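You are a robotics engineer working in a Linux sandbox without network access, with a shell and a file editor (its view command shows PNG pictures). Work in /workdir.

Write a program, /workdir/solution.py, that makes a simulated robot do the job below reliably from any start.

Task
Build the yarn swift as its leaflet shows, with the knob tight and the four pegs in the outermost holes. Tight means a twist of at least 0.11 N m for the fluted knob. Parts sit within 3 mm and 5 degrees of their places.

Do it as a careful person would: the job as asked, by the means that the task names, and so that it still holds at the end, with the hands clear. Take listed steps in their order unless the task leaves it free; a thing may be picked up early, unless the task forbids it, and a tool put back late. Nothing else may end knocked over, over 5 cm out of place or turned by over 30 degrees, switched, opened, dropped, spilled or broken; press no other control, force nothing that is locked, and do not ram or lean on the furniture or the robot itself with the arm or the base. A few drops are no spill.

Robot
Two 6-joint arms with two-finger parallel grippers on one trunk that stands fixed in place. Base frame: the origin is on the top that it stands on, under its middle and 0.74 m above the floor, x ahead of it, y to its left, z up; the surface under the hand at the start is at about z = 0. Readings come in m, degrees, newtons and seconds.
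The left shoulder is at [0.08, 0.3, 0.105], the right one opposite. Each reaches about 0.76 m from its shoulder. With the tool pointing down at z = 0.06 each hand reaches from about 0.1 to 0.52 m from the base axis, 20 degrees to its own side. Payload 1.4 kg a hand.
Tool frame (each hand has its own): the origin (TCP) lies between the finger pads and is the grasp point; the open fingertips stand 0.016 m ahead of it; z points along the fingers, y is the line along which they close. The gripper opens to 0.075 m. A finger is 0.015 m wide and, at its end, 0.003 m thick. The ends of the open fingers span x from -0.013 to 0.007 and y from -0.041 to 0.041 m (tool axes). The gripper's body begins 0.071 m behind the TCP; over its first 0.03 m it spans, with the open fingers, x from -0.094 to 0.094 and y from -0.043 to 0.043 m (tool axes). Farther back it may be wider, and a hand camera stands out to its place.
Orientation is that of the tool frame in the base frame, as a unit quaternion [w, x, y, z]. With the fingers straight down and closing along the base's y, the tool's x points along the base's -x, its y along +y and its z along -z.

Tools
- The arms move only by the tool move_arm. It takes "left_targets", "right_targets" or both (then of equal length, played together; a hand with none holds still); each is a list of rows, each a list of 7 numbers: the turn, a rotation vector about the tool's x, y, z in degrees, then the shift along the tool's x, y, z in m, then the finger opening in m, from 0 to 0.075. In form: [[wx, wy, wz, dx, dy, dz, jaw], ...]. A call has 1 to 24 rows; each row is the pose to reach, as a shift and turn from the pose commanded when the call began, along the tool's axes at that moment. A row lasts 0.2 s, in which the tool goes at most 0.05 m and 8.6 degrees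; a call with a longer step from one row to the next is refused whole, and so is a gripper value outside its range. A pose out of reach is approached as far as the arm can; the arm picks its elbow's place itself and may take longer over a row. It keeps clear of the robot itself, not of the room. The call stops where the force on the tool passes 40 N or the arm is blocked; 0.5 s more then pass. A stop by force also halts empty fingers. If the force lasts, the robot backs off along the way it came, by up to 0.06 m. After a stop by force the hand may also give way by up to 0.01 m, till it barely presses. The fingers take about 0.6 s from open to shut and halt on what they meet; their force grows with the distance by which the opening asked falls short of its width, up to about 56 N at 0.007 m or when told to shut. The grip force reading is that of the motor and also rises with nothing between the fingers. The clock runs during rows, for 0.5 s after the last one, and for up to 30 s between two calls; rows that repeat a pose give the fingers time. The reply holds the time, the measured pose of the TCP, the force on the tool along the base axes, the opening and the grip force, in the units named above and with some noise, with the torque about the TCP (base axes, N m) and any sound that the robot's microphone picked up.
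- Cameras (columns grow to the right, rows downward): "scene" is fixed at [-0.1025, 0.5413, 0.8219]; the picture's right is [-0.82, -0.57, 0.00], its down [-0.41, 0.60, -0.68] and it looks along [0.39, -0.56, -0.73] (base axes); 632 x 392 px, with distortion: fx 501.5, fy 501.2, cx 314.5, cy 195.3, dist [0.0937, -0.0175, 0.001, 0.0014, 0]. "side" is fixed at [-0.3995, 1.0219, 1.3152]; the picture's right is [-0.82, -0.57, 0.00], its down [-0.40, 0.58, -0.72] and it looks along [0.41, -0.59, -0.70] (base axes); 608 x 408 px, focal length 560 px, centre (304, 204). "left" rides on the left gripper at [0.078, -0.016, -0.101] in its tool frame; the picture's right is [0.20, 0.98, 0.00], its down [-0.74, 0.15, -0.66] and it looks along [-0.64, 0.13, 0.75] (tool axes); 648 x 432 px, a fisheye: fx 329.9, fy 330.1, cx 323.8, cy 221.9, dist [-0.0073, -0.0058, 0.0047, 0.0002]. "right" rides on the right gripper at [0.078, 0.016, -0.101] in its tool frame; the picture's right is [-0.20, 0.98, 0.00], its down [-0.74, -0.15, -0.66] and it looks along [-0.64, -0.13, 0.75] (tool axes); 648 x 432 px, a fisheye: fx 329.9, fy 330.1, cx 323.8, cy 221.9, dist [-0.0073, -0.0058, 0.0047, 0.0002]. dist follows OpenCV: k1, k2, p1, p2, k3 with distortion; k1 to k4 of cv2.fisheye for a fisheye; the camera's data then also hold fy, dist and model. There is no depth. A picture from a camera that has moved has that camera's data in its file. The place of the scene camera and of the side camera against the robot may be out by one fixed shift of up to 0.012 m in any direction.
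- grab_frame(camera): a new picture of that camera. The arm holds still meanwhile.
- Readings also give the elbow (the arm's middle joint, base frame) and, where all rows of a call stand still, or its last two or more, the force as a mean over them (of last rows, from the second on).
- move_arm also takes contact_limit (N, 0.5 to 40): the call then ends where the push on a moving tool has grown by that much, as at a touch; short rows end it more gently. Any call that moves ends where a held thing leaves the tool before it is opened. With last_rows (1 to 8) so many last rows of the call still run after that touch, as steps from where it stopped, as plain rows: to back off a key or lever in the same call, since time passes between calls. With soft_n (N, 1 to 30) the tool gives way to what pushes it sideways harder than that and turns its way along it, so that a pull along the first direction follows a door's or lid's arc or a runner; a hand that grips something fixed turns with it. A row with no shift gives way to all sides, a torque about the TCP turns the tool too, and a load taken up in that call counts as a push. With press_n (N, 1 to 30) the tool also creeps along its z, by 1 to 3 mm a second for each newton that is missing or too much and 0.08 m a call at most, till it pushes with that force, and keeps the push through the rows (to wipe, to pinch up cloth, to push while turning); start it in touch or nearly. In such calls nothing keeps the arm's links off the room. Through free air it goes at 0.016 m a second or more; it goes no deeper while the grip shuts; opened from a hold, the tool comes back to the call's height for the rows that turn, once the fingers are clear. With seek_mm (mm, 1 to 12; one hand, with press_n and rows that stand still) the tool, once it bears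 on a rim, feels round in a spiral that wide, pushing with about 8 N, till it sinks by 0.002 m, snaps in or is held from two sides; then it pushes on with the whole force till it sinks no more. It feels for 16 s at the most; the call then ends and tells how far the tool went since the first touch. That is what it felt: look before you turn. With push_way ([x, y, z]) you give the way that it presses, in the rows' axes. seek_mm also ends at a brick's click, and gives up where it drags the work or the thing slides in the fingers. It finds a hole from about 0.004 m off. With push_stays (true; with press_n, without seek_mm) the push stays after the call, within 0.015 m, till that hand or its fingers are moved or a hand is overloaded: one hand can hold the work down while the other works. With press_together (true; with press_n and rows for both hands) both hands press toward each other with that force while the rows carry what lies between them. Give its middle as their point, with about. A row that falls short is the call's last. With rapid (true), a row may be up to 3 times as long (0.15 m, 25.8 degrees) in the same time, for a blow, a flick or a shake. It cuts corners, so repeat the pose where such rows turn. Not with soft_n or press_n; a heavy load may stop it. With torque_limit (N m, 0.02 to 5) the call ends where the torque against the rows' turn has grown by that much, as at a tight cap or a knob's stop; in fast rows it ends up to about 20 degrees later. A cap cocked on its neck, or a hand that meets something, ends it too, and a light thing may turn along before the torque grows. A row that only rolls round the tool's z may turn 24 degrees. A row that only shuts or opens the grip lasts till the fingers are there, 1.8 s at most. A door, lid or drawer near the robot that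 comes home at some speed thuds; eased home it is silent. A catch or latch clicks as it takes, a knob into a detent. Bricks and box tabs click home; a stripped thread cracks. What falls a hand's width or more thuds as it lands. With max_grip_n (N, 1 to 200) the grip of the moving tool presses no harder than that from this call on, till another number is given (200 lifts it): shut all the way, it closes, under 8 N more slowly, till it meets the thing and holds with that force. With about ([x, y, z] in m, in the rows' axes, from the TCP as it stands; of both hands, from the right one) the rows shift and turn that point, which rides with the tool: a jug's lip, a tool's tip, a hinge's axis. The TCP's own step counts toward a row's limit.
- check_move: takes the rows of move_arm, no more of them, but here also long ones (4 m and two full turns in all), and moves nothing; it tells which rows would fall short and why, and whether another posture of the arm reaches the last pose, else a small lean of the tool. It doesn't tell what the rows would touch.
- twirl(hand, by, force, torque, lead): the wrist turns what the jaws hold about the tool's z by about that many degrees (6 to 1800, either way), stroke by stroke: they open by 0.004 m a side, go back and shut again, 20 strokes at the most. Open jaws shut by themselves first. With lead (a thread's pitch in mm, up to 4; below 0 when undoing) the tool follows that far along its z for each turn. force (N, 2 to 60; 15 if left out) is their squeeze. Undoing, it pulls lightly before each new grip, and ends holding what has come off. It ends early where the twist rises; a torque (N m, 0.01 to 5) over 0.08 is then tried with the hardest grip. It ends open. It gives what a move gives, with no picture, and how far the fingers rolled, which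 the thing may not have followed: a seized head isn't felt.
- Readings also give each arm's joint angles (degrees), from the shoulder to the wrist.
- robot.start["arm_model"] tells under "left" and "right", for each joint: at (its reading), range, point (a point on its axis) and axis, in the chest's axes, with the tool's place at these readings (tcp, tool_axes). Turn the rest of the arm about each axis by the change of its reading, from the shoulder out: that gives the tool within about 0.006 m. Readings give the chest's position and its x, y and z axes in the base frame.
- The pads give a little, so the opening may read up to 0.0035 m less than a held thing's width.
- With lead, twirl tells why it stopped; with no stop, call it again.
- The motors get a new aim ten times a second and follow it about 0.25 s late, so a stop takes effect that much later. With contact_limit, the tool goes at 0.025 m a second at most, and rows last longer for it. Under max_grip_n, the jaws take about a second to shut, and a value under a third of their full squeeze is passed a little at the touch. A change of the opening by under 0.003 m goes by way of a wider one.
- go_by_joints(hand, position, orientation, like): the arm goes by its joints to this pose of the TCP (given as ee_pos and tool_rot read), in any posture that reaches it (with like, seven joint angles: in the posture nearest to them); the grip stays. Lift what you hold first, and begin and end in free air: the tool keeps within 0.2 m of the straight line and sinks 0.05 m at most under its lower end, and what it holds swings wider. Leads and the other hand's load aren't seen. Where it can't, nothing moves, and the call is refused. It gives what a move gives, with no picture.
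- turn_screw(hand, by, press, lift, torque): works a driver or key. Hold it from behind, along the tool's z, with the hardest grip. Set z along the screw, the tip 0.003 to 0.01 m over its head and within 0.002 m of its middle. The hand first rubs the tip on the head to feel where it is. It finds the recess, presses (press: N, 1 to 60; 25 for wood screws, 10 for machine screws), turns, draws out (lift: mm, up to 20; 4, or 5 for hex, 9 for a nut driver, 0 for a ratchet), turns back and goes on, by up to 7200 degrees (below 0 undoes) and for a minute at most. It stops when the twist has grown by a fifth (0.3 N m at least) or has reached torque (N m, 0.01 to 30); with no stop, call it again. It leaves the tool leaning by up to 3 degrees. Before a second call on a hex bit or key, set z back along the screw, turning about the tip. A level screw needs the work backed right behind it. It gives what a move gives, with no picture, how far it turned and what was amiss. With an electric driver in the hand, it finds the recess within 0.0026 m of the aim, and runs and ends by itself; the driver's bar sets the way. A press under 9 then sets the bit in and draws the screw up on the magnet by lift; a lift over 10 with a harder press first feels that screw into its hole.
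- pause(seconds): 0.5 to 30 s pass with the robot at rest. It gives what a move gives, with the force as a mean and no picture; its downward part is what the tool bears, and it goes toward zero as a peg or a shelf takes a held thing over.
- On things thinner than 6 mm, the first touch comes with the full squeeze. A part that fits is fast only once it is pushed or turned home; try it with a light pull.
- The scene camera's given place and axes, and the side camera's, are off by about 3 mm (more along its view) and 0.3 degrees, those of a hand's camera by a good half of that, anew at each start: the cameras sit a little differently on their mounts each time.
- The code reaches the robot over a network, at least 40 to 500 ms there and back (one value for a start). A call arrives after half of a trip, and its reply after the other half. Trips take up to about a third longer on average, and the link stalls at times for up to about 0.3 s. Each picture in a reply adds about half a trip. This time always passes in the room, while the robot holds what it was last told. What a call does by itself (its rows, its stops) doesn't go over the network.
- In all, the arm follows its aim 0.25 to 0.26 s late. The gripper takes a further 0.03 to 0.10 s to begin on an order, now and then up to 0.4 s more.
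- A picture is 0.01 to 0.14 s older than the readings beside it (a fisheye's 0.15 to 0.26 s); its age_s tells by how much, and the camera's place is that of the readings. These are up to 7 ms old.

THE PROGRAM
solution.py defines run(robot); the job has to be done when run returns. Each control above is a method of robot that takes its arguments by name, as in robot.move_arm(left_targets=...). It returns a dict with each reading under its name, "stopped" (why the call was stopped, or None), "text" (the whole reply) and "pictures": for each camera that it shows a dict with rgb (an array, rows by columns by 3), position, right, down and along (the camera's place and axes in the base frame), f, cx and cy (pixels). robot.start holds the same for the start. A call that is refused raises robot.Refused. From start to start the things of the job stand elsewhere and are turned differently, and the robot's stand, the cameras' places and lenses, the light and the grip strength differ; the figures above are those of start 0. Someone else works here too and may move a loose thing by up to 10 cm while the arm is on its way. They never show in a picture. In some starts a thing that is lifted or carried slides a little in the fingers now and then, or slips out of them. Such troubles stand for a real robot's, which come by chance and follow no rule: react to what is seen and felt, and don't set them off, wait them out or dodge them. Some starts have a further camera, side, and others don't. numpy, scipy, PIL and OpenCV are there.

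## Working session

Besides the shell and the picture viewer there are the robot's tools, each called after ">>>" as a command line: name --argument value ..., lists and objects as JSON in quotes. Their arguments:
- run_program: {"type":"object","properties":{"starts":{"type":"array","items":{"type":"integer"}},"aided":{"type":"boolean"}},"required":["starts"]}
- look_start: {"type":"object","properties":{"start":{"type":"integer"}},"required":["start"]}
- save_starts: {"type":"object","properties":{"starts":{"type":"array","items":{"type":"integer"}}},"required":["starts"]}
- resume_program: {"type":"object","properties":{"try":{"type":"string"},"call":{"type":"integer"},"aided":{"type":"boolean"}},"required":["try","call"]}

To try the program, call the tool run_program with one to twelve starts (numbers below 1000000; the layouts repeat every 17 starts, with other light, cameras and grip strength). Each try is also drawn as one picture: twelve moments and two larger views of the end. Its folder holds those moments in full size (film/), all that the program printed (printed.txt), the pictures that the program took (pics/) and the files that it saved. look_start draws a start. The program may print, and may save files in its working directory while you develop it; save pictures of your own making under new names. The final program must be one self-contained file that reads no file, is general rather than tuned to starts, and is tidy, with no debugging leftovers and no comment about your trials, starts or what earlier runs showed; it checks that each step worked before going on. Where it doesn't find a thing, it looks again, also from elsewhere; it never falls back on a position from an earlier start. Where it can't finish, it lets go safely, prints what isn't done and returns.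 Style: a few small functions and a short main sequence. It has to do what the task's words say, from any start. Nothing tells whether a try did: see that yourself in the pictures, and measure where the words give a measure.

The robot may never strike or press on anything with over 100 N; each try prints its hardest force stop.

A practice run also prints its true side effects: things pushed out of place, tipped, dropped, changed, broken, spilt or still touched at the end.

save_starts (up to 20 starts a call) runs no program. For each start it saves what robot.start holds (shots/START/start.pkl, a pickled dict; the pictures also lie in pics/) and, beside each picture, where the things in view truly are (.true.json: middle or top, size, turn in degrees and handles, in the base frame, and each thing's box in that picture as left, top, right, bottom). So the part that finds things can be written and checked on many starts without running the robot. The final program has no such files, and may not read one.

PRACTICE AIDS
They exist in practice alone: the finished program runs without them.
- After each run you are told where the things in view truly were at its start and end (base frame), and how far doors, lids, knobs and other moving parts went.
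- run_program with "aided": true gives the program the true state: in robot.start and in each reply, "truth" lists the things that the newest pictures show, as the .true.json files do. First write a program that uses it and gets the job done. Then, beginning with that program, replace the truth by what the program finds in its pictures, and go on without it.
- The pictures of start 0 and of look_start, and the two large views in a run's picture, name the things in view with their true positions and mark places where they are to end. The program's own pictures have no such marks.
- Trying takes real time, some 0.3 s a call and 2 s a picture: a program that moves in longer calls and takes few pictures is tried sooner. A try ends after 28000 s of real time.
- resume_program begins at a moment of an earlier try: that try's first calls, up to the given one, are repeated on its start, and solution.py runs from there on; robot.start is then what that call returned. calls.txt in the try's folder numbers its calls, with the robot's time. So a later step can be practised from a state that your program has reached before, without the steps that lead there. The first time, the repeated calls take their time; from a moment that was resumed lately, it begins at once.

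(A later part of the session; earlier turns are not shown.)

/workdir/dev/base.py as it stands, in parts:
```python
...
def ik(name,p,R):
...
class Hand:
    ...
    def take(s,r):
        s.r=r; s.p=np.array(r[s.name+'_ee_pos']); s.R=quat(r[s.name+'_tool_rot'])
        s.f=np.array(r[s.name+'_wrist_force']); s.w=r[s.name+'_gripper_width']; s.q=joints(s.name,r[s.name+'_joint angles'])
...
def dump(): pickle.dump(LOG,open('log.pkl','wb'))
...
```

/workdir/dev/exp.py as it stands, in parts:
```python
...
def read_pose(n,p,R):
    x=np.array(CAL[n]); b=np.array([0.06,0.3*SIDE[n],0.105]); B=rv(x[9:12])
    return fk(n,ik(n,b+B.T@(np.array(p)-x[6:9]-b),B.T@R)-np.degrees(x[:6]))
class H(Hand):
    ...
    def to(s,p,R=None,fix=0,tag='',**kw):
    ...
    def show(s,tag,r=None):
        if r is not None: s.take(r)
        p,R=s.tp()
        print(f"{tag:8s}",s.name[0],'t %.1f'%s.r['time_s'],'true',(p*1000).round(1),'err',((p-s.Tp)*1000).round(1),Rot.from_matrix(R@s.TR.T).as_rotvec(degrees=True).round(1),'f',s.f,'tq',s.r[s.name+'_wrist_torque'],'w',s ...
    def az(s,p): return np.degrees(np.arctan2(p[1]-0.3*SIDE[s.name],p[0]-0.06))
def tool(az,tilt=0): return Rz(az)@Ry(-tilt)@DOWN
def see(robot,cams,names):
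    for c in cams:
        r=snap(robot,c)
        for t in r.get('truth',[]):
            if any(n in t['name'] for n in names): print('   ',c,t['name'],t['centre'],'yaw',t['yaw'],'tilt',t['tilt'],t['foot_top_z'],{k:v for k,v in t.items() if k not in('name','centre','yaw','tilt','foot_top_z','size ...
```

```bash
cd /workdir/dev; cat > t1.py <<'EOF'
def u(a): return np.array([np.cos(np.radians(a)),np.sin(np.radians(a))])
def run(robot):
    L,R=H(robot,'left'),H(robot,'right')
    B=np.array([0.265,-0.0137]); S=np.array([0.278,-0.169])
    R.to([*S,0.1],tool(R.az(S)),joint=True,tag='above')
    R.to([*S,0.04],fix=2,tag='near')
    R.to([*S,0.018],fix=1,tag='down')
    R.to([*S,0.018],jaw=0.0,hold=3,tag='grip')
    R.to([*S,0.12],tag='lift')
    R.to([*B,0.12],tool(R.az(B)),joint=True,fix=2,tag='over')
    R.to([*B,0.042],step=0.008,tag='seat')
    R.to([*B,0.046],jaw=0.06,hold=2,tag='open')
    R.to([*B,0.125],tag='up')
    see(robot,['right'],['spacer','foot'])
    R.to([0.25,-0.4,0.15],tool(-28),joint=True,tag='park')
    A=np.array([0.4076,0.3591]); G=A+0.038*u(4)
    L.to([*G,0.1],tool(4,20),joint=True,tag='above')
    L.to([*G,0.045],fix=2,tag='near')
    L.to([*G,0.019],fix=1,tag='down')
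    see(robot,['left'],['lower'])
    L.to([*G,0.019],jaw=0.0,hold=3,tag='grip')
    L.to([*G,0.19],step=0.02,tag='lift')
    see(robot,['left'],['lower'])
    G=B+0.038*u(-70)
    L.to([*G,0.19],tool(-70,20),joint=True,tag='over')
    L.to([*G,0.12],fix=3,tag='near')
    see(robot,['left','scene'],['lower','foot'])
    L.to([*G,0.064],step=0.006,tag='seat')
    see(robot,['left'],['lower','foot'])
    L.to([*G,0.069],jaw=0.05,hold=2,tag='open')
    L.to([*G,0.16],tag='up')
    see(robot,['left'],['lower','foot'])
    L.to([0.33,0.35,0.19],tool(10,20),joint=True,tag='park')
    A=np.array([0.4593,-0.1848]); G=A+0.038*u(92)
    R.to([*G,0.08],tool(92),joint=True,tag='above')
    R.to([*G,0.045],fix=2,tag='near')
    R.to([*G,0.019],fix=1,tag='down')
    see(robot,['right'],['upper'])
    R.to([*G,0.019],jaw=0.0,hold=3,tag='grip')
    R.to([*G,0.08],step=0.02,tag='lift')
    see(robot,['right'],['upper'])
    R.to([0.42,-0.16,0.12],tool(80),step=0.02,tag='lift')
    G=B+0.038*u(20)
    R.to([*G,0.12],tool(20),step=0.02,fix=3,tag='over')
    see(robot,['right'],['upper','lower'])
    R.to([*G,0.08],step=0.006,tag='on')
    see(robot,['right'],['upper','lower'])
    R.to([*G,0.06],step=0.005,tag='seat')
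    see(robot,['right'],['upper','lower'])
    dump()
EOF
cat base.py cal7.txt exp.py t1.py > ../solution.py
```

```text
(no output)
```

>>> run_program --starts '[7]' --aided true

```text
start 7: the program ran to its end; ended at 68 s after 57 calls; force stops 0; side effects: swift upper is still touched; swift upper does not stay where it was left; picture: runs/007_start7/film.png
truly, at the start (base frame, m): swift foot middle [0.265, -0.014, 0.045], turned -67.0 degrees; thick spacer middle [0.278, -0.169, 0.011], turned -12.0 degrees; nylon washer middle [0.362, -0.205, 0.004], turned 21.0 degrees; lower swift arm middle [0.408, 0.359, 0.01], turned 4.0 degrees; upper swift arm middle [0.459, -0.185, 0.01], turned -88.0 degrees; swift peg middle [0.255, 0.175, 0.072], turned -93.0 degrees; swift peg middle [0.3, 0.172, 0.072], turned -93.0 degrees; swift peg middle [0.345, 0.17, 0.072], turned -93.0 degrees; swift peg middle [0.39, 0.167, 0.072], turned -93.0 degrees; fluted knob middle [0.346, -0.355, 0.013], turned -147.0 degrees; peg block middle [0.323, 0.171, 0.012], turned -93.0 degrees; tulip bloom middle [0.4, 0.45, 0.02], turned -90.0 degrees; tulip bloom middle [0.3, 0.45, 0.02], turned -90.0 degrees; tulip bloom middle [0.35, 0.525, 0.02], turned -90.0 degrees; tulip bloom middle [0.45, 0.525, 0.02], turned -90.0 degrees; tulip bloom middle [0.25, 0.525, 0.02], turned -90.0 degrees
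truly, at the end (base frame, m): swift foot middle [0.265, -0.014, 0.045], turned -67.0 degrees; thick spacer middle [0.265, -0.013, 0.037], turned 12.0 degrees; nylon washer middle [0.362, -0.205, 0.004], turned 21.0 degrees; lower swift arm middle [0.265, -0.014, 0.058], turned -70.0 degrees; upper swift arm middle [0.265, -0.014, 0.062], turned -160.0 degrees; swift peg middle [0.255, 0.175, 0.072], turned -93.0 degrees; swift peg middle [0.3, 0.172, 0.072], turned -93.0 degrees; swift peg middle [0.345, 0.17, 0.072], turned -93.0 degrees; swift peg middle [0.39, 0.167, 0.072], turned -93.0 degrees; fluted knob middle [0.346, -0.355, 0.013], turned -147.0 degrees; peg block middle [0.323, 0.171, 0.012], turned -93.0 degrees; tulip bloom middle [0.3, 0.45, 0.02], turned -90.0 degrees; tulip bloom middle [0.4, 0.45, 0.02], turned -90.0 degrees; tulip bloom middle [0.35, 0.525, 0.02], turned -90.0 degrees; tulip bloom middle [0.25, 0.525, 0.02], turned -90.0 degrees; tulip bloom middle [0.45, 0.525, 0.02], turned -90.0 degrees
277.4 -48.4  74.9] err [-0.6  1.   5.9] [0.2 0.  0.1] f [-0.9  1.  -0.5] tq [0.05, 0.02, 0.04] w 0.0495 0.2  []
up       l t 42.9 true [278.3 -49.  167.5] err [0.3 0.4 7.5] [ 0.1 -0.2  0. ] f [-4.2  5.7 -4.7] tq [-0.04, -0.01, -0.01] w 0.0495 0.0  []
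    left swift foot [0.265, -0.014, 0.045] yaw -67.0 tilt 0 [0.0, 0.09] {}
    left lower swift arm [0.265, -0.014, 0.058] yaw -70.0 tilt 0 [0.048, 0.068] {}
park     l t 46.9 true [331.9 349.6 190.5] err [ 1.9 -0.4  0.5] [ 0.   0.2 -0.5] f [ 3.  -0.3  3.3] tq [0.0, -0.02, -0.06] w 0.0495 0.1  []
above    r t 51.1 true [ 456.8 -148.    81.2] err [-1.2 -1.2  1.2] [-0.1  0.2 -0.3] f [-4.3 -2.3 -1.9] tq [0.02, -0.03, -0.04] w 0.0598 0.0  []
near     r t 53.6 true [ 457.7 -147.3   45.2] err [-0.3 -0.5  0.2] [-0.1  0.1 -0. ] f [-8.3 -4.3 -0.8] tq [0.04, -0.05, -0.02] w 0.0598 0.1  []
down     r t 55.4 true [ 457.6 -146.9   18.1] err [-0.4 -0.1 -0.9] [-0.1 -0.  -0. ] f [6.  3.5 0.6] tq [0.01, 0.06, -0.01] w 0.0598 0.1  []
    right upper swift arm [0.459, -0.185, 0.01] yaw -88.0 tilt 0 [0.0, 0.02] {}
grip     r t 57.1 true [ 456.7 -147.2   17.1] err [-1.3 -0.4 -1.9] [-0.2 -0.  -0. ] f [-0.3 -1.3 -1. ] tq [0.06, -0.02, 0.03] w 0.0338 53.4  []
lift     r t 58.5 true [ 455.7 -147.6   69.3] err [ -2.3  -0.8 -10.7] [-0.2  0.9 -0. ] f [-7.1 -3.9 -4.3] tq [0.07, -0.11, 0.01] w 0.0338 53.3  []
    right upper swift arm [0.457, -0.184, 0.062] yaw -88.0 tilt 1 [0.052, 0.072] {}
lift     r t 59.8 true [ 419.6 -157.8  112.1] err [-0.4  2.2 -7.9] [0.3 0.6 0.3] f [3.9 1.7 0. ] tq [0.05, -0.05, 0.05] w 0.0338 53.9  []
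over     r t 64.0 true [300.7  -1.  119.5] err [-0.  -0.3 -0.5] [ 0.  -0.1  0.3] f [-0.7 -0.7 -2.9] tq [0.07, -0.05, 0.02] w 0.0338 53.9  []
    right lower swift arm [0.265, -0.014, 0.058] yaw -70.0 tilt 0 [0.048, 0.068] {}
    right upper swift arm [0.267, -0.014, 0.112] yaw -160.0 tilt 0 [0.101, 0.123] {}
on       r t 66.2 true [299.7  -0.3  79.4] err [-1.   0.4 -0.6] [-0.3 -0.1  0.3] f [ 0.4  1.4 -1.2] tq [0.02, -0.05, 0.03] w 0.0338 54.2  []
    right lower swift arm [0.265, -0.014, 0.058] yaw -70.0 tilt 0 [0.048, 0.068] {}
    right upper swift arm [0.266, -0.014, 0.072] yaw -160.0 tilt 0 [0.062, 0.082] {}
seat     r t 67.9 true [299.6  -0.5  67.7] err [-1.1  0.2  7.7] [ 0.5 -0.3  0. ] f [ 1.1 -0.7  0.2] tq [0.02, 0.01, -0.02] w 0.0338 54.1  []
    right lower swift arm [0.265, -0.014, 0.058] yaw -70.0 tilt 0 [0.048, 0.068] {}
    right upper swift arm [0.265, -0.014, 0.062] yaw -160.0 tilt 1 [0.049, 0.074] {}
```

```bash
cd /workdir; cat runs/007_start7/printed.txt | cut -c1-190 | head -40
```

```text
above    r t 1.8 true [ 278.7 -169.    99.2] err [ 0.7  0.  -0.8] [-0.2  0.4  0.1] f [4.7 2.2 1.3] tq [-0.06, 0.06, -0.04] w 0.075 0.2  []
near     r t 4.4 true [ 277.1 -169.3   39.6] err [-0.9 -0.3 -0.4] [-0.2  0.  -0.1] f [ 0.  -0.5 -0.6] tq [0.01, 0.0, 0.07] w 0.075 0.0  []
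down     r t 6.0 true [ 278.2 -169.2   18.3] err [ 0.2 -0.2  0.3] [-0.  -0.1 -0.1] f [-1.2  0.7  0.4] tq [-0.02, -0.03, -0.04] w 0.075 0.0  []
grip     r t 7.6 true [ 277.8 -169.    17.5] err [-0.2  0.  -0.5] [-0.  -0.1 -0.1] f [ 0.4 -0.1  0.8] tq [-0.02, 0.04, -0.02] w 0.0468 54.4  []
lift     r t 8.8 true [ 276.9 -169.6  115.9] err [-1.1 -0.6 -4.1] [-0.2  0.1 -0.1] f [-1.  -0.3 -2.2] tq [0.02, -0.01, -0.01] w 0.0468 54.1  []
over     r t 12.0 true [265.  -13.1 119.7] err [-0.   0.6 -0.3] [ 0.1 -0.   0. ] f [-0.8 -2.6 -1.8] tq [0.01, 0.0, 0.04] w 0.0468 54.1  []
seat     r t 14.6 true [263.9 -12.9  43.2] err [-1.1  0.8  1.2] [-0. -0.  0.] f [-0.6 -2.8  0.9] tq [0.05, 0.01, 0.07] w 0.0468 54.1  []
open     r t 15.8 true [263.9 -13.4  44.6] err [-1.1  0.3 -1.4] [-0.1  0.1  0. ] f [-0.9 -1.4 -0.2] tq [-0.02, -0.03, -0.01] w 0.0598 0.0  []
up       r t 17.0 true [264.2 -12.9 123.9] err [-0.8  0.8 -1.1] [-0.   0.   0.1] f [-2.1 -3.9 -2.6] tq [0.04, 0.01, 0.04] w 0.0598 0.0  []
    right swift foot [0.265, -0.014, 0.045] yaw -67.0 tilt 0 [0.0, 0.09] {}
    right thick spacer [0.265, -0.013, 0.037] yaw 12.0 tilt 0 [0.026, 0.048] {}
park     r t 20.7 true [ 250.8 -398.7  150.2] err [0.8 1.3 0.2] [0.2 0.3 0. ] f [ 3.6 -1.  -0.2] tq [-0.01, -0.02, -0.04] w 0.0598 0.0  []
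above    l t 22.1 true [445.5 361.3  99.4] err [-0.  -0.5 -0.6] [-0.   0.2 -0.1] f [5.7 1.  1.2] tq [-0.06, 0.09, 0.04] w 0.075 0.1  []
near     l t 23.9 true [445.6 361.7  45.2] err [ 0.1 -0.   0.2] [ 0.1 -0.5 -0.2] f [ 0.8 -0.4  0.3] tq [0.0, 0.04, 0.01] w 0.075 0.0  []
down     l t 25.7 true [446.1 362.1  18.3] err [ 0.6  0.4 -0.7] [ 0.  -0.4 -0.3] f [1.4 1.1 1.5] tq [-0.02, 0.0, 0.0] w 0.075 0.0  []
    left lower swift arm [0.408, 0.359, 0.01] yaw 4.0 tilt 0 [0.0, 0.02] {}
grip     l t 27.8 true [445.  362.3  17.2] err [-0.5  0.6 -1.8] [ 0.1 -0.  -0.2] f [-0.4 -0.1 -0.1] tq [0.05, -0.01, 0.0] w 0.0336 54.0  []
lift     l t 30.2 true [443.5 361.7 184. ] err [-2. -0. -6.] [-0.1  0.5  0.2] f [-3.4 -0.7 -4.3] tq [0.0, -0.15, 0.04] w 0.0336 53.9  []
    left lower swift arm [0.406, 0.359, 0.177] yaw 5.0 tilt 1 [0.165, 0.189] {}
over     l t 34.1 true [276.6 -51.1 186.3] err [-1.4 -1.7 -3.7] [0.5 0.4 0. ] f [ 3.1 -7.3  2.6] tq [-0.02, 0.03, -0.04] w 0.0334 53.4  []
near     l t 37.5 true [278.3 -49.7 120.9] err [ 0.3 -0.3  0.9] [ 0.8  0.4 -0. ] f [ 1.5 -1.6 -0.8] tq [-0.07, -0.05, 0.0] w 0.0334 53.4  []
    left swift foot [0.265, -0.014, 0.045] yaw -67.0 tilt 0 [0.0, 0.09] {}
    left lower swift arm [0.265, -0.015, 0.105] yaw -70.0 tilt 5 [0.076, 0.134] {}
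    scene swift foot [0.265, -0.014, 0.045] yaw -67.0 tilt 0 [0.0, 0.09] {}
    scene lower swift arm [0.265, -0.015, 0.105] yaw -70.0 tilt 5 [0.076, 0.134] {}
seat     l t 40.4 true [276.9 -48.5  76.1] err [-1.1  1.  12.1] [ 0.1 -0.  -0.1] f [ 1.9 -3.9  7.1] tq [0.42, 0.2, 0.03] w 0.0334 53.4  []
    left swift foot [0.265, -0.014, 0.045] yaw -67.0 tilt 0 [0.0, 0.09] {}
    left lower swift arm [0.265, -0.013, 0.06] yaw -70.0 tilt 6 [0.028, 0.093] {}
open     l t 41.7 true [277.4 -48.4  74.9] err [-0.6  1.   5.9] [0.2 0.  0.1] f [-0.9  1.  -0.5] tq [0.05, 0.02, 0.04] w 0.0495 0.2  []
up       l t 42.9 true [278.3 -49.  167.5] err [0.3 0.4 7.5] [ 0.1 -0.2  0. ] f [-4.2  5.7 -4.7] tq [-0.04, -0.01, -0.01] w 0.0495 0.0  []
    left swift foot [0.265, -0.014, 0.045] yaw -67.0 tilt 0 [0.0, 0.09] {}
    left lower swift arm [0.265, -0.014, 0.058] yaw -70.0 tilt 0 [0.048, 0.068] {}
park     l t 46.9 true [331.9 349.6 190.5] err [ 1.9 -0.4  0.5] [ 0.   0.2 -0.5] f [ 3.  -0.3  3.3] tq [0.0, -0.02, -0.06] w 0.0495 0.1  []
above    r t 51.1 true [ 456.8 -148.    81.2] err [-1.2 -1.2  1.2] [-0.1  0.2 -0.3] f [-4.3 -2.3 -1.9] tq [0.02, -0.03, -0.04] w 0.0598 0.0  []
near     r t 53.6 true [ 457.7 -147.3   45.2] err [-0.3 -0.5  0.2] [-0.1  0.1 -0. ] f [-8.3 -4.3 -0.8] tq [0.04, -0.05, -0.02] w 0.0598 0.1  []
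down     r t 55.4 true [ 457.6 -146.9   18.1] err [-0.4 -0.1 -0.9] [-0.1 -0.  -0. ] f [6.  3.5 0.6] tq [0.01, 0.06, -0.01] w 0.0598 0.1  []
    right upper swift arm [0.459, -0.185, 0.01] yaw -88.0 tilt 0 [0.0, 0.02] {}
grip     r t 57.1 true [ 456.7 -147.2   17.1] err [-1.3 -0.4 -1.9] [-0.2 -0.  -0. ] f [-0.3 -1.3 -1. ] tq [0.06, -0.02, 0.03] w 0.0338 53.4  []
lift     r t 58.5 true [ 455.7 -147.6   69.3] err [ -2.3  -0.8 -10.7] [-0.2  0.9 -0. ] f [-7.1 -3.9 -4.3] tq [0.07, -0.11, 0.01] w 0.0338 53.3  []
    right upper swift arm [0.457, -0.184, 0.062] yaw -88.0 tilt 1 [0.052, 0.072] {}
```

```bash
cd /workdir; tail -5 runs/007_start7/calls.txt | cut -c1-200; ls runs/007_start7/pics
```

```text
53 64.1 s grab_frame
54 66.2 s move_arm
55 66.2 s grab_frame
56 67.9 s move_arm
57 68.0 s grab_frame
000_left.json
000_left.png
000_right.json
000_right.png
000_scene.json
000_scene.png
000_side.json
000_side.png
018_right.json
018_right.png
026_left.json
026_left.png
030_left.json
030_left.png
037_left.json
037_left.png
038_scene.json
038_scene.png
040_left.json
040_left.png
044_left.json
044_left.png
053_right.json
053_right.png
057_right.json
057_right.png
063_right.json
063_right.png
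065_right.json
065_right.png
068_right.json
068_right.png
```

View /workdir/runs/007_start7/film.png

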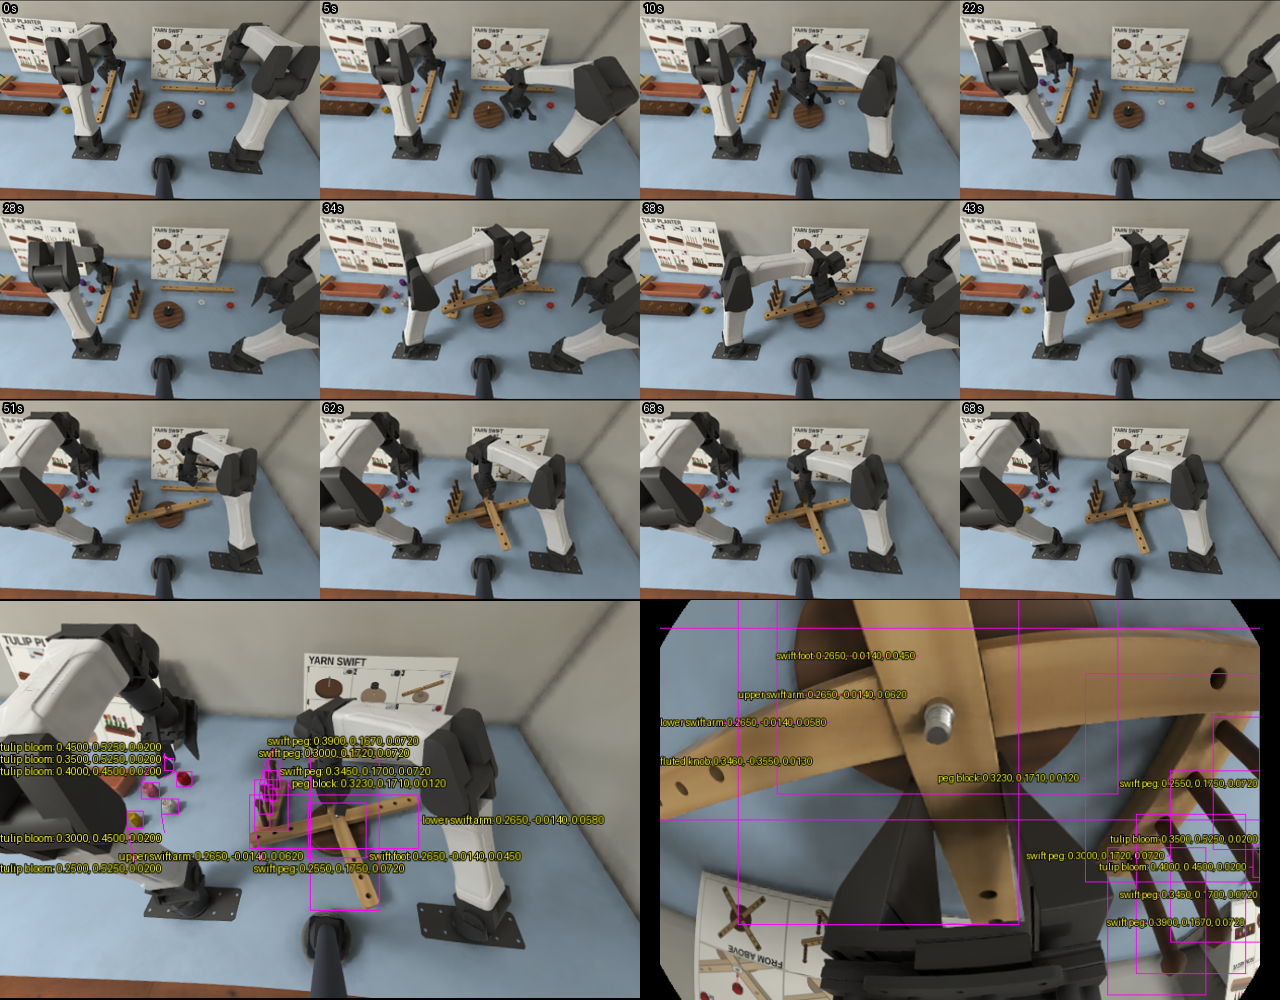

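```bash
cd /workdir/dev; cat > t1.py <<'EOF'
def u(a): return np.array([np.cos(np.radians(a)),np.sin(np.radians(a))])
def run(robot):
    if 'left_ee_pos' not in robot.start: robot.start=robot.pause(seconds=0.5)
    L,R=H(robot,'left'),H(robot,'right'); R.jaw=0
    B=np.array([0.265,-0.0137]); G=B+0.038*u(20)
    R.to([*G,0.055],tool(20),step=0.005,tag='seat')
    see(robot,['right'],['upper','lower'])
    R.to([*G,0.066],jaw=0.05,hold=2,tag='open')
    R.to([*G,0.125],jaw=0.06,tag='up')
    see(robot,['right'],['upper','lower'])
    S=np.array([0.3613,-0.2052])
    R.to([*S,0.12],tool(R.az(S)),joint=True,tag='above')
    R.to([*S,0.04],fix=2,tag='near')
    R.to([*S,0.017],fix=1,tag='down')
    R.to([*S,0.017],jaw=0.0,hold=3,tag='grip')
    R.to([*S,0.12],tag='lift')
    see(robot,['right'],['washer'])
    R.to([*B,0.12],tool(65),joint=True,fix=2,tag='over')
    see(robot,['right'],['washer'])
    R.to([*B,0.08],step=0.008,tag='seat')
    R.to([*B,0.086],jaw=0.055,hold=2,tag='open')
    R.to([*B,0.125],tag='up')
    see(robot,['right'],['washer','upper'])
    S=np.array([0.3461,-0.3547])
    R.to([*S,0.12],tool(-27+30),joint=True,tag='above')
    R.to([*S,0.045],fix=2,tag='near')
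    R.to([*S,0.02],fix=1,tag='down')
    R.to([*S,0.02],jaw=0.0,hold=3,tag='grip')
    R.to([*S,0.125],tag='lift')
    see(robot,['right'],['knob'])
    R.to([*B,0.125],tool(54),joint=True,fix=2,tag='over')
    see(robot,['right'],['knob'])
    for z in (0.112,0.105,0.1):
        R.to([*B,z],step=0.005,tag='seat')
    see(robot,['right'],['knob'])
    dump()
EOF
cat base.py cal7.txt exp.py t1.py > ../solution.py
```

```text
(no output)
```

>>> resume_program --try "runs/007_start7" --call 56 --aided true

```text
start 7: the program ran to its end; ended at 107 s after 38 calls; force stops 0; side effects: swift knob is still touched; picture: runs/008_start7/film.png
truly, at the start (base frame, m): swift foot middle [0.265, -0.014, 0.045], turned -67.0 degrees; thick spacer middle [0.278, -0.169, 0.011], turned -12.0 degrees; nylon washer middle [0.362, -0.205, 0.004], turned 21.0 degrees; lower swift arm middle [0.408, 0.359, 0.01], turned 4.0 degrees; upper swift arm middle [0.459, -0.185, 0.01], turned -88.0 degrees; swift peg middle [0.255, 0.175, 0.072], turned -93.0 degrees; swift peg middle [0.3, 0.172, 0.072], turned -93.0 degrees; swift peg middle [0.345, 0.17, 0.072], turned -93.0 degrees; swift peg middle [0.39, 0.167, 0.072], turned -93.0 degrees; fluted knob middle [0.346, -0.355, 0.013], turned -147.0 degrees; peg block middle [0.323, 0.171, 0.012], turned -93.0 degrees; tulip bloom middle [0.4, 0.45, 0.02], turned -90.0 degrees; tulip bloom middle [0.3, 0.45, 0.02], turned -90.0 degrees; tulip bloom middle [0.35, 0.525, 0.02], turned -90.0 degrees; tulip bloom middle [0.45, 0.525, 0.02], turned -90.0 degrees; tulip bloom middle [0.25, 0.525, 0.02], turned -90.0 degrees
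truly, at the end (base frame, m): swift foot middle [0.267, -0.013, 0.045], turned -66.0 degrees; thick spacer middle [0.266, -0.013, 0.037], turned 12.0 degrees; nylon washer middle [0.266, -0.013, 0.072], turned 68.0 degrees; lower swift arm middle [0.267, -0.013, 0.058], turned -71.0 degrees; upper swift arm middle [0.267, -0.013, 0.058], turned -161.0 degrees; swift peg middle [0.255, 0.175, 0.072], turned -93.0 degrees; swift peg middle [0.3, 0.172, 0.072], turned -93.0 degrees; swift peg middle [0.345, 0.17, 0.072], turned -93.0 degrees; swift peg middle [0.39, 0.167, 0.072], turned -93.0 degrees; fluted knob middle [0.267, -0.013, 0.098], turned -96.0 degrees; tulip bloom middle [0.3, 0.45, 0.02], turned -90.0 degrees; tulip bloom middle [0.4, 0.45, 0.02], turned -90.0 degrees; peg block middle [0.323, 0.171, 0.012], turned -93.0 degrees; tulip bloom middle [0.35, 0.525, 0.02], turned -90.0 degrees; tulip bloom middle [0.25, 0.525, 0.02], turned -90.0 degrees; tulip bloom middle [0.45, 0.525, 0.02], turned -90.0 degrees
2.4 -202.7  110.8] err [ 1.1  2.5 -9.2] [-0.3  1.1 -0.1] f [-7.8 -0.5 -7.4] tq [-0.02, -0.09, -0.06] w 0.0367 53.8  []
    right nylon washer [0.363, -0.2, 0.098] yaw 21.0 tilt 1 [0.094, 0.103] {}
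over     r t 84.6 true [264.5 -14.  119.8] err [-0.5 -0.3 -0.2] [-0.3  0.4 -0.3] f [-1.5 -0.7 -0.7] tq [-0.03, -0.06, -0.01] w 0.0367 54.1  []
    right nylon washer [0.265, -0.013, 0.107] yaw 68.0 tilt 1 [0.103, 0.112] {}
seat     r t 86.3 true [265.8 -13.4  84.2] err [0.8 0.3 4.2] [-0.3 -0.  -0.3] f [2.4 3.7 5.4] tq [-0.08, -0.08, 0.02] w 0.0367 54.6  []
open     r t 87.5 true [265.3 -14.1  86.1] err [ 0.3 -0.4  0.1] [-0.7  0.1 -0.1] f [-1.5 -1.3 -1.1] tq [0.0, -0.03, 0.0] w 0.0548 0.1  []
up       r t 88.5 true [264.7 -13.6 126.3] err [-0.3  0.1  1.3] [-0.8  0.1  0.1] f [1.4 0.6 0.8] tq [0.08, 0.0, 0.09] w 0.0548 0.1  []
    right nylon washer [0.266, -0.013, 0.072] yaw 68.0 tilt 0 [0.068, 0.076] {}
    right upper swift arm [0.267, -0.013, 0.058] yaw -161.0 tilt 0 [0.048, 0.068] {}
above    r t 91.7 true [ 345.3 -355.2  118.7] err [-0.8 -0.5 -1.3] [-0.6  0.3 -0.1] f [-0.1  0.1 -0.1] tq [0.06, 0.01, 0.0] w 0.0548 0.0  []
near     r t 94.8 true [ 344.7 -354.4   44.3] err [-1.4  0.3 -0.7] [-0.7  0.4  0. ] f [-2.1 -0.3 -0.6] tq [-0.02, -0.03, 0.05] w 0.0548 0.1  []
down     r t 95.5 true [ 346.4 -354.9   20.3] err [ 0.3 -0.2  0.3] [-0.8  0.2  0. ] f [-0.1 -0.1  1.9] tq [-0.05, 0.02, 0.04] w 0.0548 0.0  []
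grip     r t 97.1 true [ 346.5 -354.5   20.3] err [0.4 0.2 0.3] [-0.8  0.2  0. ] f [-0.2 -0.1  0.3] tq [0.03, 0.02, -0.01] w 0.0347 53.8  []
lift     r t 98.5 true [ 346.1 -354.   121.1] err [-0.   0.7 -3.9] [-0.7  0.8  0.1] f [-2.3 -1.2 -3. ] tq [-0.01, -0.04, 0.0] w 0.0347 54.4  []
    right fluted knob [0.346, -0.354, 0.113] yaw -147.0 tilt 1 [0.1, 0.126] {}
over     r t 103.3 true [264.8 -13.8 124.6] err [-0.2 -0.1 -0.4] [-0.6  0.2  0.1] f [-1.3 -1.8 -1.5] tq [0.01, 0.03, 0.01] w 0.0347 54.3  []
    right fluted knob [0.265, -0.013, 0.117] yaw -96.0 tilt 1 [0.104, 0.13] {}
seat     r t 104.6 true [264.8 -13.1 111.6] err [-0.2  0.6 -0.4] [-0.7  0.3  0.1] f [-1.1 -0.5 -1.2] tq [0.04, -0.01, 0.02] w 0.0347 53.8  []
seat     r t 105.6 true [266.6 -13.5 105.4] err [1.6 0.2 0.4] [-0.7 -0.1  0.1] f [1.3 2.9 2.1] tq [-0.07, 0.0, 0.01] w 0.0347 53.6  []
seat     r t 106.4 true [266.4 -13.1 105.1] err [1.4 0.6 5.1] [-0.6 -0.2  0.1] f [3.5 5.5 6.6] tq [-0.18, 0.09, -0.02] w 0.0347 54.1  []
    right fluted knob [0.267, -0.013, 0.098] yaw -96.0 tilt 0 [0.085, 0.111] {}
```

```bash
cd /workdir; ls runs; cat runs/008*/printed.txt | cut -c1-190 | head -40
```

```text
002_start0
003_start7
004_start7
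005_start7
006_start7
007_start7
008_start7
seat     r t 69.2 true [301.   -0.9  63.8] err [ 0.3 -0.2  8.8] [ 0.6 -0.4 -0.2] f [0.7 0.6 6.8] tq [-0.09, -0.06, -0.04] w 0.0338 54.1  []
    right lower swift arm [0.265, -0.014, 0.058] yaw -70.0 tilt 0 [0.048, 0.068] {}
    right upper swift arm [0.265, -0.014, 0.058] yaw -160.0 tilt 1 [0.046, 0.071] {}
open     r t 70.5 true [297.9  -3.3  66.4] err [-2.8 -2.6  0.4] [-0.   0.2 -0.1] f [-3.  -2.1 -0.7] tq [-0.02, 0.0, 0.04] w 0.0496 0.0  []
up       r t 71.5 true [298.7  -3.1 121.2] err [-2.  -2.4 -3.8] [-0.5  0.3 -0.1] f [-5.4 -6.  -3.5] tq [0.08, -0.02, -0.04] w 0.0597 0.1  []
    right lower swift arm [0.265, -0.014, 0.058] yaw -70.0 tilt 0 [0.048, 0.068] {}
    right upper swift arm [0.265, -0.014, 0.058] yaw -160.0 tilt 0 [0.048, 0.068] {}
above    r t 73.7 true [ 360.6 -205.   116.9] err [-0.7  0.2 -3.1] [-0.8  0.8  0.1] f [4.3 1.2 0.4] tq [0.04, 0.03, -0.03] w 0.0597 0.0  []
near     r t 76.5 true [ 361.6 -205.4   39.1] err [ 0.3 -0.2 -0.9] [-0.7  0.3 -0.1] f [-3.1 -1.1 -0.9] tq [0.0, -0.02, -0.01] w 0.0597 0.1  []
down     r t 78.0 true [ 361.8 -205.4   17.1] err [ 0.5 -0.2  0.1] [-0.7  0.3 -0. ] f [ 0.3 -0.6  1.4] tq [-0.04, 0.02, -0.02] w 0.0597 0.0  []
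grip     r t 79.6 true [ 361.5 -205.8   16.5] err [ 0.2 -0.6 -0.5] [-0.7  0.3 -0.1] f [ 0.2 -0.7  0.6] tq [-0.01, 0.01, -0.02] w 0.0367 54.1  []
lift     r t 80.9 true [ 362.4 -202.7  110.8] err [ 1.1  2.5 -9.2] [-0.3  1.1 -0.1] f [-7.8 -0.5 -7.4] tq [-0.02, -0.09, -0.06] w 0.0367 53.8  []
    right nylon washer [0.363, -0.2, 0.098] yaw 21.0 tilt 1 [0.094, 0.103] {}
over     r t 84.6 true [264.5 -14.  119.8] err [-0.5 -0.3 -0.2] [-0.3  0.4 -0.3] f [-1.5 -0.7 -0.7] tq [-0.03, -0.06, -0.01] w 0.0367 54.1  []
    right nylon washer [0.265, -0.013, 0.107] yaw 68.0 tilt 1 [0.103, 0.112] {}
seat     r t 86.3 true [265.8 -13.4  84.2] err [0.8 0.3 4.2] [-0.3 -0.  -0.3] f [2.4 3.7 5.4] tq [-0.08, -0.08, 0.02] w 0.0367 54.6  []
open     r t 87.5 true [265.3 -14.1  86.1] err [ 0.3 -0.4  0.1] [-0.7  0.1 -0.1] f [-1.5 -1.3 -1.1] tq [0.0, -0.03, 0.0] w 0.0548 0.1  []
up       r t 88.5 true [264.7 -13.6 126.3] err [-0.3  0.1  1.3] [-0.8  0.1  0.1] f [1.4 0.6 0.8] tq [0.08, 0.0, 0.09] w 0.0548 0.1  []
    right nylon washer [0.266, -0.013, 0.072] yaw 68.0 tilt 0 [0.068, 0.076] {}
    right upper swift arm [0.267, -0.013, 0.058] yaw -161.0 tilt 0 [0.048, 0.068] {}
above    r t 91.7 true [ 345.3 -355.2  118.7] err [-0.8 -0.5 -1.3] [-0.6  0.3 -0.1] f [-0.1  0.1 -0.1] tq [0.06, 0.01, 0.0] w 0.0548 0.0  []
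near     r t 94.8 true [ 344.7 -354.4   44.3] err [-1.4  0.3 -0.7] [-0.7  0.4  0. ] f [-2.1 -0.3 -0.6] tq [-0.02, -0.03, 0.05] w 0.0548 0.1  []
down     r t 95.5 true [ 346.4 -354.9   20.3] err [ 0.3 -0.2  0.3] [-0.8  0.2  0. ] f [-0.1 -0.1  1.9] tq [-0.05, 0.02, 0.04] w 0.0548 0.0  []
grip     r t 97.1 true [ 346.5 -354.5   20.3] err [0.4 0.2 0.3] [-0.8  0.2  0. ] f [-0.2 -0.1  0.3] tq [0.03, 0.02, -0.01] w 0.0347 53.8  []
lift     r t 98.5 true [ 346.1 -354.   121.1] err [-0.   0.7 -3.9] [-0.7  0.8  0.1] f [-2.3 -1.2 -3. ] tq [-0.01, -0.04, 0.0] w 0.0347 54.4  []
    right fluted knob [0.346, -0.354, 0.113] yaw -147.0 tilt 1 [0.1, 0.126] {}
over     r t 103.3 true [264.8 -13.8 124.6] err [-0.2 -0.1 -0.4] [-0.6  0.2  0.1] f [-1.3 -1.8 -1.5] tq [0.01, 0.03, 0.01] w 0.0347 54.3  []
    right fluted knob [0.265, -0.013, 0.117] yaw -96.0 tilt 1 [0.104, 0.13] {}
seat     r t 104.6 true [264.8 -13.1 111.6] err [-0.2  0.6 -0.4] [-0.7  0.3  0.1] f [-1.1 -0.5 -1.2] tq [0.04, -0.01, 0.02] w 0.0347 53.8  []
seat     r t 105.6 true [266.6 -13.5 105.4] err [1.6 0.2 0.4] [-0.7 -0.1  0.1] f [1.3 2.9 2.1] tq [-0.07, 0.0, 0.01] w 0.0347 53.6  []
seat     r t 106.4 true [266.4 -13.1 105.1] err [1.4 0.6 5.1] [-0.6 -0.2  0.1] f [3.5 5.5 6.6] tq [-0.18, 0.09, -0.02] w 0.0347 54.1  []
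    right fluted knob [0.267, -0.013, 0.098] yaw -96.0 tilt 0 [0.085, 0.111] {}
```

```bash
cd /workdir/dev; tail -3 ../runs/008_start7/calls.txt; cat > t1.py <<'EOF'
def u(a): return np.array([np.cos(np.radians(a)),np.sin(np.radians(a))])
def run(robot):
    if 'left_ee_pos' not in robot.start: robot.start=robot.pause(seconds=0.5)
    L,R=H(robot,'left'),H(robot,'right'); R.jaw=0
    B=np.array([0.2665,-0.0135]); R.Tp=np.array([*B,0.1]); R.TR=tool(54)
    for i in range(6):
        r=robot.twirl(hand='right',by=720,lead=1.25,torque=0.2)
        R.show('twirl',r); print([l for l in r['text'].split('\n') if not l.startswith(('left','right_','chest','head','time'))], [k for k in r if k not in robot.start])
        see(robot,['right'],['knob','upper','foot'])
    dump()
EOF
cat base.py cal7.txt exp.py t1.py > ../solution.py
```

```text
92 105.6 s move_arm
93 106.4 s move_arm
94 106.5 s grab_frame
```

>>> resume_program --try "runs/008_start7" --call 93 --aided true

```text
start 7: the program ran to its end; ended at 410 s after 12 calls; force stops 0; side effects: swift lower is still touched; swift washer is still touched; picture: runs/009_start7/film.png
truly, at the start (base frame, m): swift foot middle [0.265, -0.014, 0.045], turned -67.0 degrees; thick spacer middle [0.278, -0.169, 0.011], turned -12.0 degrees; nylon washer middle [0.362, -0.205, 0.004], turned 21.0 degrees; lower swift arm middle [0.408, 0.359, 0.01], turned 4.0 degrees; upper swift arm middle [0.459, -0.185, 0.01], turned -88.0 degrees; swift peg middle [0.255, 0.175, 0.072], turned -93.0 degrees; swift peg middle [0.3, 0.172, 0.072], turned -93.0 degrees; swift peg middle [0.345, 0.17, 0.072], turned -93.0 degrees; swift peg middle [0.39, 0.167, 0.072], turned -93.0 degrees; fluted knob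 middle [0.346, -0.355, 0.013], turned -147.0 degrees; peg block middle [0.323, 0.171, 0.012], turned -93.0 degrees; tulip bloom middle [0.4, 0.45, 0.02], turned -90.0 degrees; tulip bloom middle [0.3, 0.45, 0.02], turned -90.0 degrees; tulip bloom middle [0.35, 0.525, 0.02], turned -90.0 degrees; tulip bloom middle [0.45, 0.525, 0.02], turned -90.0 degrees; tulip bloom middle [0.25, 0.525, 0.02], turned -90.0 degrees
truly, at the end (base frame, m): swift foot middle [0.267, -0.013, 0.045], turned -66.0 degrees; thick spacer middle [0.266, -0.013, 0.037], turned 13.0 degrees; nylon washer middle [0.266, -0.013, 0.072], turned 110.0 degrees; lower swift arm middle [0.266, -0.013, 0.058], turned -41.0 degrees; upper swift arm middle [0.267, -0.013, 0.058], turned -131.0 degrees; swift peg middle [0.255, 0.175, 0.072], turned -93.0 degrees; swift peg middle [0.3, 0.172, 0.072], turned -93.0 degrees; swift peg middle [0.345, 0.17, 0.072], turned -93.0 degrees; swift peg middle [0.39, 0.168, 0.072], turned -93.0 degrees; fluted knob middle [0.267, -0.013, 0.098], turned -144.0 degrees; tulip bloom middle [0.3, 0.45, 0.02], turned -90.0 degrees; tulip bloom middle [0.4, 0.45, 0.02], turned -90.0 degrees; peg block middle [0.323, 0.171, 0.012], turned -93.0 degrees; tulip bloom middle [0.35, 0.525, 0.02], turned -90.0 degrees; tulip bloom middle [0.25, 0.525, 0.02], turned -90.0 degrees; tulip bloom middle [0.45, 0.525, 0.02], turned -90.0 degrees
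'strokes: 3', 'stopped: the arm has no room for the strokes'] ['fingers rolled', 'strokes']
    right swift foot [0.267, -0.013, 0.045] yaw -66.0 tilt 0 [0.0, 0.09] {}
    right upper swift arm [0.267, -0.013, 0.058] yaw -161.0 tilt 0 [0.048, 0.068] {}
    right fluted knob [0.267, -0.013, 0.098] yaw 164.0 tilt 0 [0.085, 0.11] {}
twirl    r t 290.9 true [271.5 -24.4  89.5] err [  5.  -10.9 -10.5] [  -2.     1.3 -128.6] f [-1.7  0.3 -0.3] tq [0.0, -0.18, -0.01] w 0.0324 11.3 the arm has no room for the strokes []
['fingers rolled: 3.0', 'strokes: 3', 'stopped: the arm has no room for the strokes'] ['fingers rolled', 'strokes']
    right swift foot [0.267, -0.013, 0.045] yaw -66.0 tilt 0 [0.0, 0.09] {}
    right upper swift arm [0.267, -0.013, 0.058] yaw -161.0 tilt 0 [0.048, 0.068] {}
    right fluted knob [0.267, -0.013, 0.098] yaw 175.0 tilt 0 [0.085, 0.11] {}
twirl    r t 354.9 true [272.7 -29.   83.8] err [  6.2 -15.5 -16.2] [  -3.1    2.5 -130.1] f [0.3 0.5 1.4] tq [-0.05, 0.05, 0.06] w 0.075 0.0  []
['fingers rolled: 3.0', 'strokes: 3'] ['left_mean force', 'right_mean force', 'fingers rolled', 'strokes']
    right swift foot [0.267, -0.013, 0.045] yaw -66.0 tilt 0 [0.0, 0.09] {}
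    right upper swift arm [0.267, -0.013, 0.058] yaw -160.0 tilt 0 [0.048, 0.068] {}
    right fluted knob [0.267, -0.013, 0.098] yaw -169.0 tilt 0 [0.085, 0.11] {}
twirl    r t 407.2 true [274.9 -36.1  81.6] err [  8.4 -22.6 -18.4] [  -3.1    1.6 -130.6] f [ 0.5 -0.3  1.5] tq [-0.09, 0.03, 0.03] w 0.0 0.0 the grip shut on nothing []
['fingers rolled: 0.0', 'strokes: 0', 'stopped: the grip shut on nothing'] ['left_mean force', 'right_mean force', 'fingers rolled', 'strokes']
    right swift foot [0.267, -0.013, 0.045] yaw -66.0 tilt 0 [0.0, 0.09] {}
    right upper swift arm [0.267, -0.013, 0.058] yaw -131.0 tilt 0 [0.048, 0.068] {}
    right fluted knob [0.267, -0.013, 0.098] yaw -144.0 tilt 0 [0.085, 0.111] {}
twirl    r t 409.4 true [274.9 -36.1  81.5] err [  8.4 -22.6 -18.5] [  -3.1    1.6 -130.6] f [0.  0.3 1. ] tq [-0.1, 0.03, 0.03] w 0.0 0.1 the jaws are shut, and hold nothing []
['fingers rolled: 0.0', 'strokes: 0', 'stopped: the jaws are shut, and hold nothing'] ['left_mean force', 'right_mean force', 'fingers rolled', 'strokes']
    right swift foot [0.267, -0.013, 0.045] yaw -66.0 tilt 0 [0.0, 0.09] {}
    right upper swift arm [0.267, -0.013, 0.058] yaw -131.0 tilt 0 [0.048, 0.068] {}
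    right fluted knob [0.267, -0.013, 0.098] yaw -144.0 tilt 0 [0.085, 0.111] {}
```

```bash
cd /workdir; cat runs/009*/printed.txt | cut -c1-600 | head -40
```

```text
twirl    r t 174.2 true [269.4 -15.6 103.3] err [ 2.9 -2.1  3.3] [  -1.     0.8 -127.1] f [-1.2 -1.5  0. ] tq [-0.01, 0.02, 0.04] w 0.075 0.0  []
['fingers rolled: 103.0', 'strokes: 5'] ['left_mean force', 'right_mean force', 'fingers rolled', 'strokes']
    right swift foot [0.267, -0.013, 0.045] yaw -66.0 tilt 0 [0.0, 0.09] {}
    right upper swift arm [0.267, -0.013, 0.058] yaw -161.0 tilt 0 [0.048, 0.068] {}
    right fluted knob [0.267, -0.013, 0.098] yaw 164.0 tilt 0 [0.085, 0.11] {}
twirl    r t 234.0 true [270.2 -20.6  95.3] err [ 3.7 -7.1 -4.7] [  -1.3    1.3 -127.9] f [-1.1  1.3 -0.3] tq [-0.04, -0.11, 0.04] w 0.0342 14.6 the arm has no room for the strokes []
['fingers rolled: 3.0', 'strokes: 3', 'stopped: the arm has no room for the strokes'] ['fingers rolled', 'strokes']
    right swift foot [0.267, -0.013, 0.045] yaw -66.0 tilt 0 [0.0, 0.09] {}
    right upper swift arm [0.267, -0.013, 0.058] yaw -161.0 tilt 0 [0.048, 0.068] {}
    right fluted knob [0.267, -0.013, 0.098] yaw 164.0 tilt 0 [0.085, 0.11] {}
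twirl    r t 290.9 true [271.5 -24.4  89.5] err [  5.  -10.9 -10.5] [  -2.     1.3 -128.6] f [-1.7  0.3 -0.3] tq [0.0, -0.18, -0.01] w 0.0324 11.3 the arm has no room for the strokes []
['fingers rolled: 3.0', 'strokes: 3', 'stopped: the arm has no room for the strokes'] ['fingers rolled', 'strokes']
    right swift foot [0.267, -0.013, 0.045] yaw -66.0 tilt 0 [0.0, 0.09] {}
    right upper swift arm [0.267, -0.013, 0.058] yaw -161.0 tilt 0 [0.048, 0.068] {}
    right fluted knob [0.267, -0.013, 0.098] yaw 175.0 tilt 0 [0.085, 0.11] {}
twirl    r t 354.9 true [272.7 -29.   83.8] err [  6.2 -15.5 -16.2] [  -3.1    2.5 -130.1] f [0.3 0.5 1.4] tq [-0.05, 0.05, 0.06] w 0.075 0.0  []
['fingers rolled: 3.0', 'strokes: 3'] ['left_mean force', 'right_mean force', 'fingers rolled', 'strokes']
    right swift foot [0.267, -0.013, 0.045] yaw -66.0 tilt 0 [0.0, 0.09] {}
    right upper swift arm [0.267, -0.013, 0.058] yaw -160.0 tilt 0 [0.048, 0.068] {}
    right fluted knob [0.267, -0.013, 0.098] yaw -169.0 tilt 0 [0.085, 0.11] {}
twirl    r t 407.2 true [274.9 -36.1  81.6] err [  8.4 -22.6 -18.4] [  -3.1    1.6 -130.6] f [ 0.5 -0.3  1.5] tq [-0.09, 0.03, 0.03] w 0.0 0.0 the grip shut on nothing []
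['fingers rolled: 0.0', 'strokes: 0', 'stopped: the grip shut on nothing'] ['left_mean force', 'right_mean force', 'fingers rolled', 'strokes']
    right swift foot [0.267, -0.013, 0.045] yaw -66.0 tilt 0 [0.0, 0.09] {}
    right upper swift arm [0.267, -0.013, 0.058] yaw -131.0 tilt 0 [0.048, 0.068] {}
    right fluted knob [0.267, -0.013, 0.098] yaw -144.0 tilt 0 [0.085, 0.111] {}
twirl    r t 409.4 true [274.9 -36.1  81.5] err [  8.4 -22.6 -18.5] [  -3.1    1.6 -130.6] f [0.  0.3 1. ] tq [-0.1, 0.03, 0.03] w 0.0 0.1 the jaws are shut, and hold nothing []
['fingers rolled: 0.0', 'strokes: 0', 'stopped: the jaws are shut, and hold nothing'] ['left_mean force', 'right_mean force', 'fingers rolled', 'strokes']
    right swift foot [0.267, -0.013, 0.045] yaw -66.0 tilt 0 [0.0, 0.09] {}
    right upper swift arm [0.267, -0.013, 0.058] yaw -131.0 tilt 0 [0.048, 0.068] {}
    right fluted knob [0.267, -0.013, 0.098] yaw -144.0 tilt 0 [0.085, 0.111] {}
```

```bash
cd /workdir/dev; cat > t1.py <<'EOF'
def u(a): return np.array([np.cos(np.radians(a)),np.sin(np.radians(a))])
def arc(h,p,a0,a1,jaw,dz=0,step=12,hold=0,**kw):
    n=max(1,int(np.ceil(abs(a1-a0)/step))); rows=[]
    for i in list(range(1,n+1))+[n]*hold:
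        q=np.array(p)+[0,0,dz*i/n]; a,b=read_pose(h.name,q,tool(a0+(a1-a0)*i/n))
        rows.append([float(x) for x in [*Rot.from_matrix(h.cR.T@b).as_rotvec(degrees=True),*(h.cR.T@(a-h.cp)),jaw]])
    r=h.robot.move_arm(**{h.name+'_targets':rows},**kw); h.cp,h.cR=a,b; h.jaw=jaw; h.Tp=q; h.TR=tool(a1); h.take(r)
    return r
def j6(h):
    F=h.f; T=np.array(h.r[h.name+'_wrist_torque']); return (T+np.cross(0.044*h.R[:,0],F))@h.R[:,2]
def run(robot):
    if 'left_ee_pos' not in robot.start: robot.start=robot.pause(seconds=0.5)
    L,R=H(robot,'left'),H(robot,'right'); R.jaw=0
    B=np.array([0.2665,-0.0135]); z=0.104
    R.to([*B,z],tool(54),tag='hold')
    arc(R,[*B,z],54,-30,0,step=8); R.show('turn')
    for i in range(8):
        R.to([*B,z],jaw=0.055,hold=1,tag='open')
        arc(R,[*B,z],-30,150,0.055,step=8); R.show('back')
        R.to([*B,z],jaw=0.0,hold=2,tag='shut')
        arc(R,[*B,z],150,-30,0,dz=-0.0006,step=8); R.show('turn'); z-=0.0006; print('j6',j6(R),ik('right',R.p,R.R)-ik('right',R.cp,R.cR))
        see(robot,['right'],['knob','upper','foot'])
    dump()
EOF
cat base.py cal7.txt exp.py t1.py > ../solution.py
```

```text
(no output)
```

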